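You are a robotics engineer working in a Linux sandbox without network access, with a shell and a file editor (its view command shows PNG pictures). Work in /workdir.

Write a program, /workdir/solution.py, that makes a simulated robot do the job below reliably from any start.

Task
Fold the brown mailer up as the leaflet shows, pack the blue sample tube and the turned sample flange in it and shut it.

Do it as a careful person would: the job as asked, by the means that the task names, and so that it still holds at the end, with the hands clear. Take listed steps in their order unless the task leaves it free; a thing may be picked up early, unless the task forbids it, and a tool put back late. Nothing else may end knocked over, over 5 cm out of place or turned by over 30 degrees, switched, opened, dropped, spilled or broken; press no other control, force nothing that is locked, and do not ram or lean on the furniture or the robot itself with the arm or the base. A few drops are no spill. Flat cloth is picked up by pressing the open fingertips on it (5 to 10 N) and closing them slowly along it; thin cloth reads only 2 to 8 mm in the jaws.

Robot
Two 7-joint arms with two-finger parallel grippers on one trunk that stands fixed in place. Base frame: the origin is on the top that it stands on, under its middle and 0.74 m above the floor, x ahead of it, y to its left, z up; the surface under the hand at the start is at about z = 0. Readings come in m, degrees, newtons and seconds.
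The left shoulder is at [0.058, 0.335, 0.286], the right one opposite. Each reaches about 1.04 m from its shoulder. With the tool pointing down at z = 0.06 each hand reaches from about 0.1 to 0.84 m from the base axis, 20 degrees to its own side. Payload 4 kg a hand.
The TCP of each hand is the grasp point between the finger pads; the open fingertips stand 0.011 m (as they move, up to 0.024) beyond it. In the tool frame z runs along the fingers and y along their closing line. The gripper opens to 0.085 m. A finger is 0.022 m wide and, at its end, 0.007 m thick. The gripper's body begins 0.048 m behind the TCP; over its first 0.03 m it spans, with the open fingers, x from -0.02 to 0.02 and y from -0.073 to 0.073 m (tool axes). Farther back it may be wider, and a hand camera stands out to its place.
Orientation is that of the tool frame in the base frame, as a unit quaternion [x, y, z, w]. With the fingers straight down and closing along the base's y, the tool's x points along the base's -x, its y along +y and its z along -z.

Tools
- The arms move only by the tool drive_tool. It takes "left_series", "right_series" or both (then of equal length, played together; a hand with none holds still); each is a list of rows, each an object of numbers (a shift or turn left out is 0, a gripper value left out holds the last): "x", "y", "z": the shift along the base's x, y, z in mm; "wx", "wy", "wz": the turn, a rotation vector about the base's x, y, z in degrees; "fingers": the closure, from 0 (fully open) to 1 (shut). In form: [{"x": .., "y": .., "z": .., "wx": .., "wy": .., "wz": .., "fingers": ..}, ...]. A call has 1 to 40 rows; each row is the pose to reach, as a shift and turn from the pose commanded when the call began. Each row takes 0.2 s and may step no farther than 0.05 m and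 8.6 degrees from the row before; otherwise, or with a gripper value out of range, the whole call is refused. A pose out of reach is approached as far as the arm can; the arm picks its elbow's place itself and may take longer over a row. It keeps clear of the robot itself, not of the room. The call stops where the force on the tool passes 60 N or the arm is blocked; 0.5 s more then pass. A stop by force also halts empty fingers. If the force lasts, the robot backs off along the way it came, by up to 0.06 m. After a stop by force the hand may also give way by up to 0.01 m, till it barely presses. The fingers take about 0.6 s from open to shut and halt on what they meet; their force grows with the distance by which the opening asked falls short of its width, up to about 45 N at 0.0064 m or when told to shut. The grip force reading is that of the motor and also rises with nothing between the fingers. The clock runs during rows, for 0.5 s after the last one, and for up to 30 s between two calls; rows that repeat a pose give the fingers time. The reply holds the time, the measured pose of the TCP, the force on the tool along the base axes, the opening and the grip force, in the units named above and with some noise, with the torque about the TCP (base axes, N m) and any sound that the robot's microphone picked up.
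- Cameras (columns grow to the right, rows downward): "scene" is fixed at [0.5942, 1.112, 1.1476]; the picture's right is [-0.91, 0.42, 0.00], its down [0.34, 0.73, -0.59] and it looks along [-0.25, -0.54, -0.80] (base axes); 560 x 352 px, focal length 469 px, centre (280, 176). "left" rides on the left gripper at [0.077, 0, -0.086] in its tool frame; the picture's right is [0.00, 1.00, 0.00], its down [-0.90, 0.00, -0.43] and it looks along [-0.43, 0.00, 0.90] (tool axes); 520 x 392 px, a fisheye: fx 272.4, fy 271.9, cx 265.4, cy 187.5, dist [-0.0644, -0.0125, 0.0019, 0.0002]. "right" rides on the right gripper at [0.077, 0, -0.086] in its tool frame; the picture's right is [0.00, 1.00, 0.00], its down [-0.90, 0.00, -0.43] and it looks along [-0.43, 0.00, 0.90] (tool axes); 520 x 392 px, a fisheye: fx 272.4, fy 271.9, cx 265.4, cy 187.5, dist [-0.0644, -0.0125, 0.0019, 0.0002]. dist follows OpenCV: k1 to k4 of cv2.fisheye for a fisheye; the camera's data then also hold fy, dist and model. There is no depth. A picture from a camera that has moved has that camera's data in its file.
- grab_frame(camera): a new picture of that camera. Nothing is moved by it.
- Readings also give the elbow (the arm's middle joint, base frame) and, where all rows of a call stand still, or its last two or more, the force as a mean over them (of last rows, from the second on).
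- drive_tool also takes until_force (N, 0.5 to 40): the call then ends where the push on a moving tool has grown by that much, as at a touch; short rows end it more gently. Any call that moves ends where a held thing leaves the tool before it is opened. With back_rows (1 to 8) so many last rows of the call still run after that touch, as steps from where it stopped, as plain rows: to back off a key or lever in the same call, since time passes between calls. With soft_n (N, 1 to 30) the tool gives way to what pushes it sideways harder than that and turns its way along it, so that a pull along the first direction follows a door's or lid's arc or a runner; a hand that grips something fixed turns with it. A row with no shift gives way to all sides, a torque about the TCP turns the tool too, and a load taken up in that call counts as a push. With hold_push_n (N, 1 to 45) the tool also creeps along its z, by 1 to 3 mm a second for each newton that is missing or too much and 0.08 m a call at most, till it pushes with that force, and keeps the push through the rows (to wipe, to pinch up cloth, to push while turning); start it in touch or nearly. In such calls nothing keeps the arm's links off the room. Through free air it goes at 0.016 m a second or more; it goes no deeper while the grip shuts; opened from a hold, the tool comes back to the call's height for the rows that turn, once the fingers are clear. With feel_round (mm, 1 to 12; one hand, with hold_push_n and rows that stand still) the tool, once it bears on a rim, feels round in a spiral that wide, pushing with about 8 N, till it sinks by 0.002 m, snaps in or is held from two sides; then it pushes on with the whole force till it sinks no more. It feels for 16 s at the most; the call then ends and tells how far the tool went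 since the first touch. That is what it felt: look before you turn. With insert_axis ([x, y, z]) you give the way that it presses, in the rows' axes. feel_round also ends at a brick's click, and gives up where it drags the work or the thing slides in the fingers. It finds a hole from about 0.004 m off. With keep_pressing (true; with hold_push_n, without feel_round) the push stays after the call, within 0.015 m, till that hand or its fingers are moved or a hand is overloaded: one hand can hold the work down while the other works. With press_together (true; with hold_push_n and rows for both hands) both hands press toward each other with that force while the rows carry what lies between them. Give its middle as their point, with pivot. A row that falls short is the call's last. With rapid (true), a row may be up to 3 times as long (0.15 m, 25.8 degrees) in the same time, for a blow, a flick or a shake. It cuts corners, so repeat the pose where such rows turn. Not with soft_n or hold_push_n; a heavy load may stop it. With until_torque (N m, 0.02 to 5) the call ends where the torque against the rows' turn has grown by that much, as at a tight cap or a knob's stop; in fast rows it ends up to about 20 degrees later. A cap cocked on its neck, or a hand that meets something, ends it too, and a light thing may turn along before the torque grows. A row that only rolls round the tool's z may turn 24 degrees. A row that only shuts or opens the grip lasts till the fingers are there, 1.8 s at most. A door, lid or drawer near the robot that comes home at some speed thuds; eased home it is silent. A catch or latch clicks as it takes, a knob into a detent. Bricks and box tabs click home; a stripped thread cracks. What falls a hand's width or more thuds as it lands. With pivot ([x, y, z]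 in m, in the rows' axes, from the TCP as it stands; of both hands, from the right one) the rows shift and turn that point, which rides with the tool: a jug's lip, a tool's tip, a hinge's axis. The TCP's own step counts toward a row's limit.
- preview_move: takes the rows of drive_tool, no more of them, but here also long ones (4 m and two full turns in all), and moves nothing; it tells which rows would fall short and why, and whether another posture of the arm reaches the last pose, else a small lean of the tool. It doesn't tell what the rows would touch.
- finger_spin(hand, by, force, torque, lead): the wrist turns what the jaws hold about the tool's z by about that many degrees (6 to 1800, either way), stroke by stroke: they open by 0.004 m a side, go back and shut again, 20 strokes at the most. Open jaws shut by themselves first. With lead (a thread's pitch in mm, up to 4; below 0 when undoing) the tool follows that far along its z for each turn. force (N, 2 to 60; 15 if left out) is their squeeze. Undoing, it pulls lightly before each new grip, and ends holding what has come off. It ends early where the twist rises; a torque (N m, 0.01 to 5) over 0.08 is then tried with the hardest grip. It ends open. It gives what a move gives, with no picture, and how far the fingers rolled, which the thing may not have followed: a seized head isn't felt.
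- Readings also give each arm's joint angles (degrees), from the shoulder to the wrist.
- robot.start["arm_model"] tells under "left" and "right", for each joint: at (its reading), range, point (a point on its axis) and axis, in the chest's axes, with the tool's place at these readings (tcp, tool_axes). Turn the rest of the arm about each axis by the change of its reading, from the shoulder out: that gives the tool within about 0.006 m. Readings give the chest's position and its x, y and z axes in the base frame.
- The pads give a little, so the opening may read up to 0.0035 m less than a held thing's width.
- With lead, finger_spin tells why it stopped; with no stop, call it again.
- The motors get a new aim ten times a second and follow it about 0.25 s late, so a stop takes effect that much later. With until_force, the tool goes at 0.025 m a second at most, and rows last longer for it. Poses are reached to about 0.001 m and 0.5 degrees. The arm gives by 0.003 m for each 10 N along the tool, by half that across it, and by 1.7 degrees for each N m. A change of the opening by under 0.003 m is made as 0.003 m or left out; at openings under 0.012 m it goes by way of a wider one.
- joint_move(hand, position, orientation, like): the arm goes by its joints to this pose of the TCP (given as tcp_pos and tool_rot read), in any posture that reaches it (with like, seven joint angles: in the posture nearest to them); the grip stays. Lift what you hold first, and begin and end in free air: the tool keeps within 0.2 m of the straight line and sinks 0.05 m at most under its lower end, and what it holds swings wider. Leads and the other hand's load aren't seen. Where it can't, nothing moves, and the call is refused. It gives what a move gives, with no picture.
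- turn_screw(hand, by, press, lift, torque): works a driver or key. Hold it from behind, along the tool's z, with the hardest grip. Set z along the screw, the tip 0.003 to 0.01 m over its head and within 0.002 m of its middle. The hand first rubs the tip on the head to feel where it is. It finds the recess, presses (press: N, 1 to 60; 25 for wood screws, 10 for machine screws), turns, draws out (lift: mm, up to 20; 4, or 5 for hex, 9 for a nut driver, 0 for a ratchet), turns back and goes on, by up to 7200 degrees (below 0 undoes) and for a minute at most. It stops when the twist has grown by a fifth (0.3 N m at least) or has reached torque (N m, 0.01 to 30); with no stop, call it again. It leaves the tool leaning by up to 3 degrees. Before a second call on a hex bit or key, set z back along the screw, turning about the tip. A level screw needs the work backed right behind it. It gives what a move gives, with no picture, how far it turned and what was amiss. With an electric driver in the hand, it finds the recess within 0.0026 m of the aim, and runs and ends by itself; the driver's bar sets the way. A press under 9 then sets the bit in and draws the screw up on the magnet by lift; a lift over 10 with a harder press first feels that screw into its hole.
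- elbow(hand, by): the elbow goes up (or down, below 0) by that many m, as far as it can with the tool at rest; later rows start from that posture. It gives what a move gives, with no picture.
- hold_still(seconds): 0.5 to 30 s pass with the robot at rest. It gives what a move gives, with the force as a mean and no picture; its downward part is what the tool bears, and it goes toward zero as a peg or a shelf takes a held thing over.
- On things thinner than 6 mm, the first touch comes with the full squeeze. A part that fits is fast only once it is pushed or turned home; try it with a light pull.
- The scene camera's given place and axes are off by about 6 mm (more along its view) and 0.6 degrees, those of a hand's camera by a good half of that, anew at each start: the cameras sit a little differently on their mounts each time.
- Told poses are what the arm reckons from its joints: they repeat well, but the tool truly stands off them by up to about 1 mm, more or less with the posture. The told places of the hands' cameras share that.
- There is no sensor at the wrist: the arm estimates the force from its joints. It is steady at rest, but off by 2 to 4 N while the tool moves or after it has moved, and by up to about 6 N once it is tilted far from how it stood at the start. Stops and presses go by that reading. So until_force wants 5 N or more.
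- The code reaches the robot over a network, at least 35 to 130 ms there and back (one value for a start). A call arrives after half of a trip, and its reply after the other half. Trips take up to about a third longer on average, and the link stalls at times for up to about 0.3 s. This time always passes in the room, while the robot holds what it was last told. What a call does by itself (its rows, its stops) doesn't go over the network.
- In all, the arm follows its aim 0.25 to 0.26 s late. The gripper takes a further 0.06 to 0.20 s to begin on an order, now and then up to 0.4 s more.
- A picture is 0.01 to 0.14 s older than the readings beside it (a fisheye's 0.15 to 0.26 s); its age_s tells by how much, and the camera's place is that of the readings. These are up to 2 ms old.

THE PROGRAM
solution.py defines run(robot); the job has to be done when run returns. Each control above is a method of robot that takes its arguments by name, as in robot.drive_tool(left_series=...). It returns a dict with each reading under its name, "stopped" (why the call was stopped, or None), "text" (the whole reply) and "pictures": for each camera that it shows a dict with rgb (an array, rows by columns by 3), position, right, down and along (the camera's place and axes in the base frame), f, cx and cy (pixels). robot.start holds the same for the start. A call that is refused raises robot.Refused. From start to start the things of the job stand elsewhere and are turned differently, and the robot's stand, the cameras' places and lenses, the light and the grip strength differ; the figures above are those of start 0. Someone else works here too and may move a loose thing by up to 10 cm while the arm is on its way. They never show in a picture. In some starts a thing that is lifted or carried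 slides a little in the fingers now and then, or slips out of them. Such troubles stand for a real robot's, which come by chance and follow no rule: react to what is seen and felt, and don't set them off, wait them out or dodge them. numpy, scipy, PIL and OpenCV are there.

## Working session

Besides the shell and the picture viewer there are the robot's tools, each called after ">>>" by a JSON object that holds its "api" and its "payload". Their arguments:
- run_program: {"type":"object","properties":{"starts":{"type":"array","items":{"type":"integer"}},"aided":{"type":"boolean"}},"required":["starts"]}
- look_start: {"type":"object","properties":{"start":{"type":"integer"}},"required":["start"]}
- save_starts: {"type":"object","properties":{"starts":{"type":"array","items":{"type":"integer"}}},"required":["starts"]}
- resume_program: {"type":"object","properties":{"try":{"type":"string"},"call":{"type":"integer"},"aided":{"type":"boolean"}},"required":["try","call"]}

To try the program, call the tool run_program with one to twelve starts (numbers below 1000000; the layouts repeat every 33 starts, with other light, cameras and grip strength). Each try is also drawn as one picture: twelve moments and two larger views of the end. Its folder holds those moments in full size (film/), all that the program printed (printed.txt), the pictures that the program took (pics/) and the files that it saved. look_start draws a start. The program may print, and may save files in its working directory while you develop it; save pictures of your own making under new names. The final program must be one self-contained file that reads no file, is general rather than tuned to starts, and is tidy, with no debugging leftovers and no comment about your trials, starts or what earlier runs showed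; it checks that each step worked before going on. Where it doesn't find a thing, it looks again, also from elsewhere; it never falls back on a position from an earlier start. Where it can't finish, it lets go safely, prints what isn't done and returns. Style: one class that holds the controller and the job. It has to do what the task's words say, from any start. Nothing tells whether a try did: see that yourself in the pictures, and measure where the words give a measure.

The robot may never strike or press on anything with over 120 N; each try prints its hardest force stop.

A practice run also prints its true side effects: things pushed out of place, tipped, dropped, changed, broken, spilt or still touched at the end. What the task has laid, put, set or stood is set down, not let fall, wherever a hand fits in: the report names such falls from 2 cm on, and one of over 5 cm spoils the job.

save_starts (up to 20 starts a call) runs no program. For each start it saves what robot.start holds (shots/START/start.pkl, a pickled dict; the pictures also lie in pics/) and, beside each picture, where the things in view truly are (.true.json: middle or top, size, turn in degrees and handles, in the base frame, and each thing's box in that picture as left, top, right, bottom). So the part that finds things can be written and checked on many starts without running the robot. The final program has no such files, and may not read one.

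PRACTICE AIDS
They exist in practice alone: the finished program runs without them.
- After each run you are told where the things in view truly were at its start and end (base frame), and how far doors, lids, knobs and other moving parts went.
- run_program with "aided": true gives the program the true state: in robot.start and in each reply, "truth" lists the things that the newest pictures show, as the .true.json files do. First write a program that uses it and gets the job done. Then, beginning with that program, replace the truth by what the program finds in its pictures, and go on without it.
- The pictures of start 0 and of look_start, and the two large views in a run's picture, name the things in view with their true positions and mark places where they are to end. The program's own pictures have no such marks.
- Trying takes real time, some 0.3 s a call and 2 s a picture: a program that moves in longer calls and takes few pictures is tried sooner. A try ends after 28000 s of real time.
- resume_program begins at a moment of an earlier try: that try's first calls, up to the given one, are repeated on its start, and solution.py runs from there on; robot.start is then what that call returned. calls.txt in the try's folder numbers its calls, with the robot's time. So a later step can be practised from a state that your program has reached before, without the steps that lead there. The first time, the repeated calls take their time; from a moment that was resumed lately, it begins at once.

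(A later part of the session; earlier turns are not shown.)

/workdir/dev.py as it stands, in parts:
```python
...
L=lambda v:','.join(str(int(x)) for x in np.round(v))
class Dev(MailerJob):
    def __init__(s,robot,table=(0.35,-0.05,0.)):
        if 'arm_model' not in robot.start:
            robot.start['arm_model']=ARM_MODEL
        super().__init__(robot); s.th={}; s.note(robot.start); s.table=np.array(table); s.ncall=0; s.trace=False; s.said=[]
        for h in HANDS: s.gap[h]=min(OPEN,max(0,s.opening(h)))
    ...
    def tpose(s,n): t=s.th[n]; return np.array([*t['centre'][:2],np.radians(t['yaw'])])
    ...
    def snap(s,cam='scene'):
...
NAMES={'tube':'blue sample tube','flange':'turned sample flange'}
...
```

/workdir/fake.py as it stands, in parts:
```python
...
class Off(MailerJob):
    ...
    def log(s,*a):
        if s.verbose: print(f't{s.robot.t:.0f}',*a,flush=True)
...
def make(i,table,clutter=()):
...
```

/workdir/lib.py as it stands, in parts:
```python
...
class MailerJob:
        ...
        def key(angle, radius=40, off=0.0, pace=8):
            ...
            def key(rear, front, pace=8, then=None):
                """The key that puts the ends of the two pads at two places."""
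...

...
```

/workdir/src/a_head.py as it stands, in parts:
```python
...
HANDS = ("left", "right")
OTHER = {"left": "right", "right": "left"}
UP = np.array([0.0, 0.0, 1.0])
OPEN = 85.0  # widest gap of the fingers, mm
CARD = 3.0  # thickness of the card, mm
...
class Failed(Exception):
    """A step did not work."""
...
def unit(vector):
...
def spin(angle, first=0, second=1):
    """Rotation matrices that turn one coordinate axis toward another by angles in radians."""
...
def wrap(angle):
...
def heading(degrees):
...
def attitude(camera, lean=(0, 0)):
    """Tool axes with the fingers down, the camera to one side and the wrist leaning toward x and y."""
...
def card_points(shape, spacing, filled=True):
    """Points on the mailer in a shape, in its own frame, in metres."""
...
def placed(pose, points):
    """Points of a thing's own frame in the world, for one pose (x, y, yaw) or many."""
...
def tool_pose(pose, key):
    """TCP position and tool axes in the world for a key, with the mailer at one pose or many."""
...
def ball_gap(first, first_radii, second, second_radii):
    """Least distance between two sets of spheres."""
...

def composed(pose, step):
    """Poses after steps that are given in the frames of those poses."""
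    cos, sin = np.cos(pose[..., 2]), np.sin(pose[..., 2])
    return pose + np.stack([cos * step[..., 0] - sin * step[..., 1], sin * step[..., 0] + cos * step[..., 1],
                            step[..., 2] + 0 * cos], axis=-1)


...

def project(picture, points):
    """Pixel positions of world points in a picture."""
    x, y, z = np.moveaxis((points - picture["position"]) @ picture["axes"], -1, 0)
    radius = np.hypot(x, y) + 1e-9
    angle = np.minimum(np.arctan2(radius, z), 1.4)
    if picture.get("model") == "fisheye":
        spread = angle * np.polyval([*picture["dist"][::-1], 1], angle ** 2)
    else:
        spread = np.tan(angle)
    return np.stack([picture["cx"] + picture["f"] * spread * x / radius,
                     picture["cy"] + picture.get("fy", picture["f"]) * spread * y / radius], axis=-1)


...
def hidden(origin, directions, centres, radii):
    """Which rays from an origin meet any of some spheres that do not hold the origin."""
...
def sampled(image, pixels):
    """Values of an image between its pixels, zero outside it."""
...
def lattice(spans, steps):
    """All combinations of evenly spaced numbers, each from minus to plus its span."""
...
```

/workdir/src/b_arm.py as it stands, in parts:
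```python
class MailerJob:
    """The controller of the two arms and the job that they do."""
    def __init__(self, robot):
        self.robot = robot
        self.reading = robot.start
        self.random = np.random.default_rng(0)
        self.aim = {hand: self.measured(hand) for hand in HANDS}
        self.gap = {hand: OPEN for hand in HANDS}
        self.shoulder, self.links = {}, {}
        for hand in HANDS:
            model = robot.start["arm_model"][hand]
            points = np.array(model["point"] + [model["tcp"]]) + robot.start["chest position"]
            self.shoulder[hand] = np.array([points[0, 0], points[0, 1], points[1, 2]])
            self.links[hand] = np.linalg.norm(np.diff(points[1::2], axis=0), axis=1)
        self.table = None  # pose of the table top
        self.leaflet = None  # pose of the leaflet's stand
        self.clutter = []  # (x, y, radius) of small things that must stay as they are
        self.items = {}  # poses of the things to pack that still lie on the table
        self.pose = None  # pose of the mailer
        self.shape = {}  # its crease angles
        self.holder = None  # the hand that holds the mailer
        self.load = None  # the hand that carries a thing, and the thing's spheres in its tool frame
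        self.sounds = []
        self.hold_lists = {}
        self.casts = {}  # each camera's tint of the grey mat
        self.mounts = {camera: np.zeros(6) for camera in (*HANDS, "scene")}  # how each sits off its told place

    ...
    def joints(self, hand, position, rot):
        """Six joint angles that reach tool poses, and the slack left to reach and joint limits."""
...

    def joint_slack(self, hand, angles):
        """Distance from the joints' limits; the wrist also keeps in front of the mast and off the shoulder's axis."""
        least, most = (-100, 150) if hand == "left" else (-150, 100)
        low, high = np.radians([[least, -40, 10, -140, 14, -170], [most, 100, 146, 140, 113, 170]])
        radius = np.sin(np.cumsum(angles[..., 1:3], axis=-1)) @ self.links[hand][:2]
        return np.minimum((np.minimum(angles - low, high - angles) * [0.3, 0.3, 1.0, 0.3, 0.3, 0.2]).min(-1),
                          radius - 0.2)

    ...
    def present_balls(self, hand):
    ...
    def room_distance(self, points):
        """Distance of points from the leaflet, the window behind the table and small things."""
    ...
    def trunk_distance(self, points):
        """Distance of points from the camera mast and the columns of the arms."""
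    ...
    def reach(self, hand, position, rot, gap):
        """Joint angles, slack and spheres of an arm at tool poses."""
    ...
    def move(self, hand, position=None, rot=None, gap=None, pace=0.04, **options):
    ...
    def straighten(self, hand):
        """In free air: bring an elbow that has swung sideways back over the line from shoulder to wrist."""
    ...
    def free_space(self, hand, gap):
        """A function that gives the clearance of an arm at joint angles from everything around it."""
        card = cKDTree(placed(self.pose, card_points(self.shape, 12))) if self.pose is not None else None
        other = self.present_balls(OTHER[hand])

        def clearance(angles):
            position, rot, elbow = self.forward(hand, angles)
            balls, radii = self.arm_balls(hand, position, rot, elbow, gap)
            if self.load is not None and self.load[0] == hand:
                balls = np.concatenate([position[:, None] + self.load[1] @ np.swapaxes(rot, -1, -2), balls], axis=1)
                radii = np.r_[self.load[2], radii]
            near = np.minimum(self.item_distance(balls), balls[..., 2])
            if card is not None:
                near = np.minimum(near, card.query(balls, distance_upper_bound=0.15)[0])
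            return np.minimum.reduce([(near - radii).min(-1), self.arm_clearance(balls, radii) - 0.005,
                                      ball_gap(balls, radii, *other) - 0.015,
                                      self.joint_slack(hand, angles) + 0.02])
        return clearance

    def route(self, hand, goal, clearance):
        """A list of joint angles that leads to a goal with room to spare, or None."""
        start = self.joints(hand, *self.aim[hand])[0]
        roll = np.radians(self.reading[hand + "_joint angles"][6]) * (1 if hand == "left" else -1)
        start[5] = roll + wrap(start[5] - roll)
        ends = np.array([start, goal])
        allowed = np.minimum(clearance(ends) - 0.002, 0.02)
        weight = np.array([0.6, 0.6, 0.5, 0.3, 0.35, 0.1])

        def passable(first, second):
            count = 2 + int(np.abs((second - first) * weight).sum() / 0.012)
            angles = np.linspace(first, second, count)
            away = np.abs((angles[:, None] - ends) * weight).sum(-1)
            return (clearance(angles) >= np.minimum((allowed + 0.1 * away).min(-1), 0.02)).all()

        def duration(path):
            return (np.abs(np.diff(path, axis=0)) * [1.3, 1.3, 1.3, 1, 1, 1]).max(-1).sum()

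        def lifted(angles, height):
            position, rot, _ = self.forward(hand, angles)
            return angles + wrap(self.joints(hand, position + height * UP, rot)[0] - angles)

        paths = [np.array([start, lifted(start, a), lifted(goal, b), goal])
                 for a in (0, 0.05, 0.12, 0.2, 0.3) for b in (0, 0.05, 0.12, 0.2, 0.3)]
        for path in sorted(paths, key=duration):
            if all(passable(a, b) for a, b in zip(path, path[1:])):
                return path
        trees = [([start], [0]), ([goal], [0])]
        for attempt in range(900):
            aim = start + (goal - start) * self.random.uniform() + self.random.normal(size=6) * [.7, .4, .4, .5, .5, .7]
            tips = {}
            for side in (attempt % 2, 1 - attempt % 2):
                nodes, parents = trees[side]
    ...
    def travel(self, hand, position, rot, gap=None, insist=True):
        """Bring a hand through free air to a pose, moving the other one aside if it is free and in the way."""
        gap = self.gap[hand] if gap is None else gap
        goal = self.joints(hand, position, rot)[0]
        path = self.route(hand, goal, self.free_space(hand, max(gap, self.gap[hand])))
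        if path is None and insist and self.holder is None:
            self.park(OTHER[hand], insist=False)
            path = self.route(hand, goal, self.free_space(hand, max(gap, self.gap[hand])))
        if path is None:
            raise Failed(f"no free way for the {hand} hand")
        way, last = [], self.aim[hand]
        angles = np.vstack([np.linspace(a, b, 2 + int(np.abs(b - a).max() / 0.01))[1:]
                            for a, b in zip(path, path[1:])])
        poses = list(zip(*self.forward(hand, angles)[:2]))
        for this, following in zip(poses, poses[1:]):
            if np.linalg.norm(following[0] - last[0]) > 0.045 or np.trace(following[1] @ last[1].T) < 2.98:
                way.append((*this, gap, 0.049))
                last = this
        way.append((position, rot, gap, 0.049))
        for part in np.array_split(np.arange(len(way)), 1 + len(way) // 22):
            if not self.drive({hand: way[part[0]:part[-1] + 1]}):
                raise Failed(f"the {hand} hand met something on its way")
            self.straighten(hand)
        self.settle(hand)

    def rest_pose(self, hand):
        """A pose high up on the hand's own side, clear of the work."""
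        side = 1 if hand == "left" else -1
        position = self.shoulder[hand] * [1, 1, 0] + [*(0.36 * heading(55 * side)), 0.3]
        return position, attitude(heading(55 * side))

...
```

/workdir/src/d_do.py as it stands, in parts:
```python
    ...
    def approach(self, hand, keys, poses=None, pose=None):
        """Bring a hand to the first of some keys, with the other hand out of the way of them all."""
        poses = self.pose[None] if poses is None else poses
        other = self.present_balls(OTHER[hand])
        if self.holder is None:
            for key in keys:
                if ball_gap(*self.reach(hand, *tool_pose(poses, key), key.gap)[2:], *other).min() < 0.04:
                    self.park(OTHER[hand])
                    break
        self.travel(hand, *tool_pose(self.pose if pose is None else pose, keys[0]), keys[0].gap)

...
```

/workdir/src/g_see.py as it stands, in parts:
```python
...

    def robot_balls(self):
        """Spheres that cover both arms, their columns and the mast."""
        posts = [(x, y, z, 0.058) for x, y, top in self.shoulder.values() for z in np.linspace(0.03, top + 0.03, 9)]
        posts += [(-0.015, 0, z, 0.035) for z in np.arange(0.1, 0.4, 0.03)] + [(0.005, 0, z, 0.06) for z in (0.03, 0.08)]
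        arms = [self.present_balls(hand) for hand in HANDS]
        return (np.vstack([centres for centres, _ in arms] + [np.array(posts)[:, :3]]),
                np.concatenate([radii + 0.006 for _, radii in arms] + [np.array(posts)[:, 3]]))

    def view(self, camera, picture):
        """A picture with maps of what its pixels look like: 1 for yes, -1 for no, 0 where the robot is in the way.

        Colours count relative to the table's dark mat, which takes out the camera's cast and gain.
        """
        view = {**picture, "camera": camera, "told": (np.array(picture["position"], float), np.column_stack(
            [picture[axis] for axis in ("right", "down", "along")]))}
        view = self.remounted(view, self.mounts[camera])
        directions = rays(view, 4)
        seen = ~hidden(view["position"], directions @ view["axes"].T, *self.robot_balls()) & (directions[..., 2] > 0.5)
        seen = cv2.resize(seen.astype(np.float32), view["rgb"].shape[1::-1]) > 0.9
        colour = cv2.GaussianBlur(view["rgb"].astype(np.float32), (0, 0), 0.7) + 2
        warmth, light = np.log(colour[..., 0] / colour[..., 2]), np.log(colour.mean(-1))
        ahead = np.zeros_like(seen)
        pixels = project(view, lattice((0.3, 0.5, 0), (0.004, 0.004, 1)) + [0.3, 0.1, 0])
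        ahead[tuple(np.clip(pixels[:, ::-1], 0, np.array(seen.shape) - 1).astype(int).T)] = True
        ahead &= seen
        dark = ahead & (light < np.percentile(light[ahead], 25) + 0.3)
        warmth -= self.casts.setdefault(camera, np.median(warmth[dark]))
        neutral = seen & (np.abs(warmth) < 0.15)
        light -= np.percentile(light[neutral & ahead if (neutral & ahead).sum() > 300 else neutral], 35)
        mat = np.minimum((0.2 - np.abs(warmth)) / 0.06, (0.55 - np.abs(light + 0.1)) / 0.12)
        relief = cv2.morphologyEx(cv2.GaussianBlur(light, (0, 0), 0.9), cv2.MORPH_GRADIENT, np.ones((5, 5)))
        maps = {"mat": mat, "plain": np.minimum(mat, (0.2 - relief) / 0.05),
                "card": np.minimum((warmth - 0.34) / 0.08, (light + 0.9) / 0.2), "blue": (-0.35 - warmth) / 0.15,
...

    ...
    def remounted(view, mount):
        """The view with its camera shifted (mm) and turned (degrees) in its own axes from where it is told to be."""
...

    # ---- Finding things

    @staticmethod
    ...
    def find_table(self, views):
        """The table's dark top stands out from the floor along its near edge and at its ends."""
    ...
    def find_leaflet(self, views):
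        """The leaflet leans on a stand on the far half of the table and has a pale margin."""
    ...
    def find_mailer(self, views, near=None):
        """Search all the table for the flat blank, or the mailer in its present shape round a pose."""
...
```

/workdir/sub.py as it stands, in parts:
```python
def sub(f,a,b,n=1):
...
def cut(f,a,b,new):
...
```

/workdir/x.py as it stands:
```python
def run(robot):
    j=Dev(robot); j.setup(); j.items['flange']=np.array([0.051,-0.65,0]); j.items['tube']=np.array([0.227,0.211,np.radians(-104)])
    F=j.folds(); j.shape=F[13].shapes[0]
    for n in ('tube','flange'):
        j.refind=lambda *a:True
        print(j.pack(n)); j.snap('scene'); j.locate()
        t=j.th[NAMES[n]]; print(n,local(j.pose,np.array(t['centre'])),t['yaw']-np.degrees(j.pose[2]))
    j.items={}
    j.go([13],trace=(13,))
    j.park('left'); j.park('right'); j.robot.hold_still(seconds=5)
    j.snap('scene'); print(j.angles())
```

```bash
cd /workdir && cat > /tmp/e.py <<'EOF'
from sub import *
sub('src/b_arm.py','''        self.shoulder, self.links = {}, {}
''','''        self.shoulder, self.links, self.eye = {}, {}, {}
''')
sub('src/b_arm.py','''            self.links[hand] = np.linalg.norm(np.diff(points[1::2], axis=0), axis=1)
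''','''            self.links[hand] = np.linalg.norm(np.diff(points[1::2], axis=0), axis=1)
            (position, rot), (place, axes) = self.aim[hand], told_place(robot.start["pictures"][hand])
            self.eye[hand] = ((place - position) @ rot, rot.T @ axes)  # the hand's camera in the tool frame
''')
sub('src/a_head.py','''def project(picture, points):''','''def told_place(picture):
    """Position and axes (right, down, along) of a picture's camera."""
    return np.array(picture["position"], float), np.column_stack([picture[axis] for axis in ("right", "down", "along")])


def project(picture, points):''')
sub('src/g_see.py','''        view = {**picture, "camera": camera, "told": (np.array(picture["position"], float), np.column_stack(
            [picture[axis] for axis in ("right", "down", "along")]))}
        view = self.remounted(view, self.mounts[camera])
''','''        view = self.remounted({**picture, "camera": camera, "told": told_place(picture)}, self.mounts[camera])
''')
sub('src/g_see.py','''    def robot_balls(self):
        """Spheres that cover both arms, their columns and the mast."""''','''    def robot_balls(self, hands=HANDS):
        """Spheres that cover arms, their columns and the mast."""''')
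sub('src/g_see.py','for hand in HANDS]\n        return (np.vstack','for hand in hands]\n        return (np.vstack')
sub('src/b_arm.py','''        """A function that gives the clearance of an arm at joint angles from everything around it."""
''','''        """A function that gives the clearance of an arm at joint angles from everything around it.

        Till the table has been surveyed, the hand stays above the height of what may stand on it.
        """
''')
sub('src/b_arm.py','''            if card is not None:
                near = np.minimum(near, card.query(balls, distance_upper_bound=0.15)[0])
''','''            if card is None:
                near[:, :9] -= 0.28
            else:
                near = np.minimum(near, card.query(balls, distance_upper_bound=0.15)[0])
''')
sub('src/b_arm.py','''        start = self.joints(hand, *self.aim[hand])[0]
        roll = np.radians(self.reading[hand + "_joint angles"][6]) * (1 if hand == "left" else -1)
        start[5] = roll + wrap(start[5] - roll)
        ends''','''        start = self.posture(hand)
        ends''')
sub('src/b_arm.py','''        def duration(path):
            return (np.abs(np.diff(path, axis=0)) * [1.3, 1.3, 1.3, 1, 1, 1]).max(-1).sum()

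''','')
sub('src/b_arm.py','sorted(paths, key=duration)','sorted(paths, key=lambda path: duration(np.diff(path, axis=0)).sum())')
sub('src/a_head.py','''def composed(pose, step):''','''def duration(turns):
    """Roughly the seconds that an arm needs for turns of its six joints."""
    return (np.abs(turns) * [2.2, 2.2, 2.2, 1.7, 1.7, 1.7]).max(-1)


def composed(pose, step):''')
sub('src/a_head.py','\n\n\n\n\ndef duration','\n\n\ndef duration')
sub('src/b_arm.py','''    def joint_slack(self, hand, angles):''','''    def posture(self, hand):
        """The joint angles at which an arm stands."""
        angles = self.joints(hand, *self.aim[hand])[0]
        roll = np.radians(self.reading[hand + "_joint angles"][6]) * (1 if hand == "left" else -1)
        return np.r_[angles[:5], roll + wrap(angles[5] - roll)]

    def joint_slack(self, hand, angles):''')
sub('src/b_arm.py','''        if path is None and insist and self.holder is None:
            self.park(OTHER[hand], insist=False)
''','''        if path is None and insist and self.holder is None:
            self.park(OTHER[hand], self.reach(hand, position, rot, gap)[2:], wide=True)
''')
cut('src/b_arm.py','    def rest_pose(self, hand):',None,'''    def travel_to_best(self, hand, positions, rots, costs, gap=None):
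        """Bring a hand to the cheapest of some poses to which there is a free way."""
        gap = self.gap[hand] if gap is None else gap
        clearance = self.free_space(hand, max(gap, self.gap[hand]))
        for index in np.argsort(costs)[:4]:
            if np.isfinite(costs[index]) and self.route(
                    hand, self.joints(hand, positions[index], rots[index])[0], clearance) is not None:
                self.travel(hand, positions[index], rots[index], gap, insist=False)
                return True
        return False

    def travel_costs(self, hand, positions, rots):
        """Seconds to each of some poses; endless where a pose is out of reach or cramped."""
        angles, slack = self.joints(hand, positions, rots)
        good = np.flatnonzero(slack > 0.02)
        good = good[self.free_space(hand, OPEN)(angles[good]) > 0.03]
        costs = np.full(len(angles), np.inf)
        costs[good] = duration(angles[good] - self.posture(hand))
        return costs

    def park(self, hand, avoid, wide=False):
        """Take a hand up and out of the way of some spheres; if wide, far over to its own side."""
        pan, radius, height, roll = (lattice((2.4, 0.06, 0.06, 2), (0.2, 0.06, 0.06, 0.5)) + [0, 0.34, 0.33, 0]).T
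        positions = self.shoulder[hand] * [1, 1, 0] + radius[:, None] * spin(pan)[..., 0] + height[:, None] * UP
        rots = spin(pan - roll) @ attitude((1, 0))
        room = ball_gap(*self.reach(hand, positions, rots, self.gap[hand])[2:], *avoid)
        costs = (self.travel_costs(hand, positions, rots) + 60 * np.maximum(0.12 - room, 0)
                 + (8 if wide else 1) * np.abs(pan - (1 if hand == "left" else -1)))
        if not self.travel_to_best(hand, positions, rots, costs):
            raise Failed(f"the {hand} hand cannot get out of the way")
''')
cut('src/d_do.py','''        other = self.present_balls(OTHER[hand])
''','''        self.travel(hand, *tool_pose(self.pose if pose''','''        arms = [self.reach(hand, *tool_pose(poses, key), key.gap)[2:] for key in keys]
        swept = np.vstack([balls for balls, _ in arms]).reshape(-1, 3), np.tile(arms[0][1], len(keys) * len(poses))
        if self.holder is None and ball_gap(*swept, *self.present_balls(OTHER[hand])) < 0.04:
            self.park(OTHER[hand], swept)
''')
sub('src/g_see.py','''    # ---- Finding things
''','''    def look(self, points, earlier=(), hands=HANDS):
        """Take a picture from where a hand's camera shows some points best, and not as earlier views did."""
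        points = points[np.linspace(0, len(points) - 1, min(len(points), 70)).astype(int)]
        targets = [points.mean(0)] + list(points[self.random.choice(len(points), 5 * (np.ptp(points[:, :2], axis=0).max() > 0.7))])
        rots = np.array([attitude(heading(roll), lean * heading(side)) for roll in range(0, 360, 30)
                         for lean in (0, 20, 35) for side in range(0, 360, 45 if lean else 360)])
        options = {}
        for hand in hands:
            offset, axes = self.eye[hand]
            gaze = rots @ axes @ unit([0, -0.27, 1])
            places = np.vstack([target - distance * gaze for target in targets for distance in (0.24, 0.32, 0.42, 0.52)])
            turned = np.resize(rots, (len(places), 3, 3))
            costs = self.travel_costs(hand, places - turned @ offset, turned)
            places, turned, costs = (part[np.isfinite(costs)] for part in (places, turned, costs))
            sight = points - places[:, None]
            x, y, z = np.moveaxis(sight @ turned @ axes, -1, 0)
            shown = (np.abs(x) < z) & (y > -0.65 * z) & (y < 0.07 * z)
            for part in np.array_split(np.arange(len(places)), 1 + len(places) // 500):
                shown[part] &= ~hidden(places[part], unit(sight[part]), *self.robot_balls([OTHER[hand]]))
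            gain = (shown / (0.3 + np.linalg.norm(sight, axis=-1))).mean(-1)
            for view in earlier:
                alike = np.einsum("nij,ij->n", turned @ axes, view["axes"]) / 3
                gain *= (1 - 0.6 * np.exp(8 * (gaze_of(turned @ axes) @ gaze_of(view["axes"]) - 1))) * (
                    1 - 0.3 * np.maximum(alike, 0) * (view["camera"] == hand))
            options[hand] = (places - turned @ offset, turned, 0.05 * costs - np.log(gain + 1e-3))
        for hand in sorted(options, key=lambda hand: options[hand][2].min(initial=np.inf)):
            if self.travel_to_best(hand, *options[hand], OPEN):
                return self.grab(hand)
        raise Failed("no camera can be brought to where it is needed")

    # ---- Finding things
''')
sub('src/g_see.py','gaze_of(turned @ axes) @ gaze_of(view["axes"])','turned @ axes @ GAZE @ (view["axes"] @ GAZE)')
sub('src/g_see.py','rots @ axes @ unit([0, -0.27, 1])','rots @ axes @ GAZE')
sub('src/a_head.py','OPEN = 85.0','GAZE = np.array([0.0, -0.26, 0.966])  # middle of what the fingers leave free of a picture, in the camera\'s axes\nOPEN = 85.0')
open('src/h_find.py','w').write('''    def survey_table(self):
        """Look at all of the table; find it, the leaflet and the blank. Returns the views."""
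        views = [self.view(camera, picture) for camera, picture in self.robot.start["pictures"].items()]
        self.table = self.find_table(views)[0]
        self.leaflet = self.find_leaflet(views)[0]
        for hand in HANDS:
            self.move(hand, np.maximum(self.aim[hand][0], [-9, -9, 0.33]))
            self.straighten(hand)
        cells = placed(self.table, lattice((0.33, 0.69, 0), (0.03, 0.03, 1)))
        cells = cells[(self.room_distance(cells) > 0.02) & (self.trunk_distance(cells) > 0.03)]
        for _ in range(7):
            unseen = cells[~self.shown(views, cells, 0.003)]
            if len(unseen) < 0.03 * len(cells):
                break
            views.append(self.look(unseen))
        views.append(self.grab("scene"))
        self.table = self.find_table(views)[0]
        self.leaflet = self.find_leaflet(views)[0]
        return views

    @staticmethod
    def shown(views, points, grain):
        """Which points some view shows with pixels no coarser than a length."""
        return np.any([(sampled(view["seen"], project(view, points)) > 0.9)
                       & (np.linalg.norm(points - view["position"], axis=-1) < grain * view["f"]) for view in views], axis=0)
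''')
sub('dev.py','''        super().__init__(robot);''','''        if 'pictures' not in robot.start or not all(h in robot.start['pictures'] for h in HANDS):
            robot.start['pictures']={h:robot.grab_frame(camera=h)['pictures'][h] for h in HANDS}
        super().__init__(robot);''')
open('dev.py','a').write('''def _view(s,camera,picture):
    n=s.__dict__['nview']=s.__dict__.get('nview',0)+1
    rec={'camera':camera,'picture':{**picture,'rgb':cv2.imencode('.png',picture['rgb'])[1]},'reading':{k:v for k,v in s.reading.items() if k not in('pictures','truth','text','arm_model')},'gap':dict(s.gap),'truth':dict(s.th),'tag':s.__dict__.get('tag'),'pose':s.pose,'shape':dict(s.shape),'call':s.ncall,'items':dict(s.items)}
    pickle.dump(rec,open(f'view{n:03d}.pkl','wb'))
    return MailerJob.view(s,camera,picture)
Dev.view=_view
def _grab(s,camera): return s.view(camera,s.snap(camera))
Dev.grab=_grab
''')
open('x.py','w').write('''def run(robot):
    t0=time.time(); j=Dev(robot); j.table=None; j.tag='survey'
    V=j.survey_table(); j.pose,sc=j.find_mailer(V)
    E=lambda p,n:L(np.r_[(p-j.tpose(n))[:2]*1000,np.degrees(wrap((p-j.tpose(n))[2]))])
    print(len(V),'views',j.reading['clock'],'table',j.table,'leaf',E(j.leaflet,'leaflet'),'blank',E(j.pose,'brown mailer'),'%.2f'%sc)
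    j.tag='cal'; W=[]; j.items={k:j.tpose(n) for k,n in NAMES.items() if n in j.th}
    for h in HANDS*3: W.append(j.look(placed(j.pose,card_points({},20,False)),W,[h]))
    j.grab('scene')
    print(j.reading['clock'],time.time()-t0,time.strftime('%X'))
''')
EOF
python /tmp/e.py && python build.py dev.py x.py && cat > t8.py <<'EOF'
from fake import *
import json
T=json.load(open('tables.json'))
for i in map(int,sys.argv[1:]):
    j=make(i,T[str(i)]); pose=j.pose; j.pose=None
    def grab(c,j=j):
        if c=='scene': return j.view(c,j.robot.start['pictures'][c])
        p,R=j.aim[c]; o,A=j.eye[c]; A=R@A; pic={**j.robot.start['pictures'][c],'position':p+R@o,'right':A[:,0],'down':A[:,1],'along':A[:,2]}
        print('  ',round(j.robot.t),round(time.time()-t0),c,p,R[:,2],R[:,0]); return j.view(c,pic)
    j.grab=grab; j.find_table=lambda v,t=j.table:(t,1); j.find_leaflet=lambda v,t=j.leaflet:(t,1)
    t0=time.time(); V=j.survey_table(); j.pose=pose; W=[]; print(i,len(V))
    for h in HANDS*3: W.append(j.look(placed(j.pose,card_points({},20,False)),W,[h]))
    print(j.robot.warn[:5])
EOF
python t8.py 20 0 2>&1 | tail -40
```

```text
   7 0 right [ 0.259 -0.064  0.405] [-0.237  0.237 -0.942] [-0.971 -0.058  0.23 ]
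   12 0 left [0.328 0.632 0.328] [-0.  0. -1.] [ 0.5   -0.866  0.   ]
   14 0 right [ 0.267 -0.396  0.359] [-0.386 -0.386 -0.838] [-0.82  0.56  0.12]
20 7
   18 1 left [0.438 0.029 0.353] [-0.386 -0.386 -0.838] [ 0.922 -0.162 -0.351]
   22 1 right [ 0.273 -0.371  0.355] [ 0.     0.574 -0.819] [0.904 0.35  0.245]
   26 1 left [0.26  0.053 0.271] [-0.    -0.574 -0.819] [-0.576  0.67  -0.469]
   31 1 right [ 0.243 -0.134  0.427] [-0.  0. -1.] [-1.  0.  0.]
   37 1 left [ 0.377 -0.122  0.198] [-0.574 -0.    -0.819] [ 0.67  -0.576 -0.469]
   45 1 right [ 0.259 -0.249  0.2  ] [ 0.     0.574 -0.819] [-0.    -0.819 -0.574]
[]
   5 0 left [0.382 0.293 0.351] [-0.386 -0.386 -0.838] [-0.162  0.922 -0.351]
   9 0 left [0.378 0.809 0.357] [ 0.574 -0.    -0.819] [0.67  0.576 0.469]
   11 1 right [ 0.115 -0.089  0.365] [-0.386 -0.386 -0.838] [-0.78  -0.349  0.52 ]
   14 1 left [0.72  0.451 0.366] [ 0.386 -0.386 -0.838] [ 0.78  -0.349  0.52 ]
0 8
   16 1 left [0.405 0.411 0.2  ] [-0.574  0.    -0.819] [ 0.819  0.    -0.574]
   19 1 right [0.273 0.173 0.354] [ 0.     0.574 -0.819] [-0.904  0.35   0.245]
   24 1 left [0.163 0.537 0.277] [ 0.386 -0.386 -0.838] [-0.78   0.349 -0.52 ]
   27 1 right [0.298 0.279 0.406] [ 0.     0.342 -0.94 ] [0.523 0.801 0.291]
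   30 1 left [0.289 0.598 0.27 ] [-0.    -0.574 -0.819] [ 0.576  0.67  -0.469]
   33 1 right [0.321 0.364 0.144] [-0.386  0.386 -0.838] [ 0.78  -0.349 -0.52 ]
[]
```

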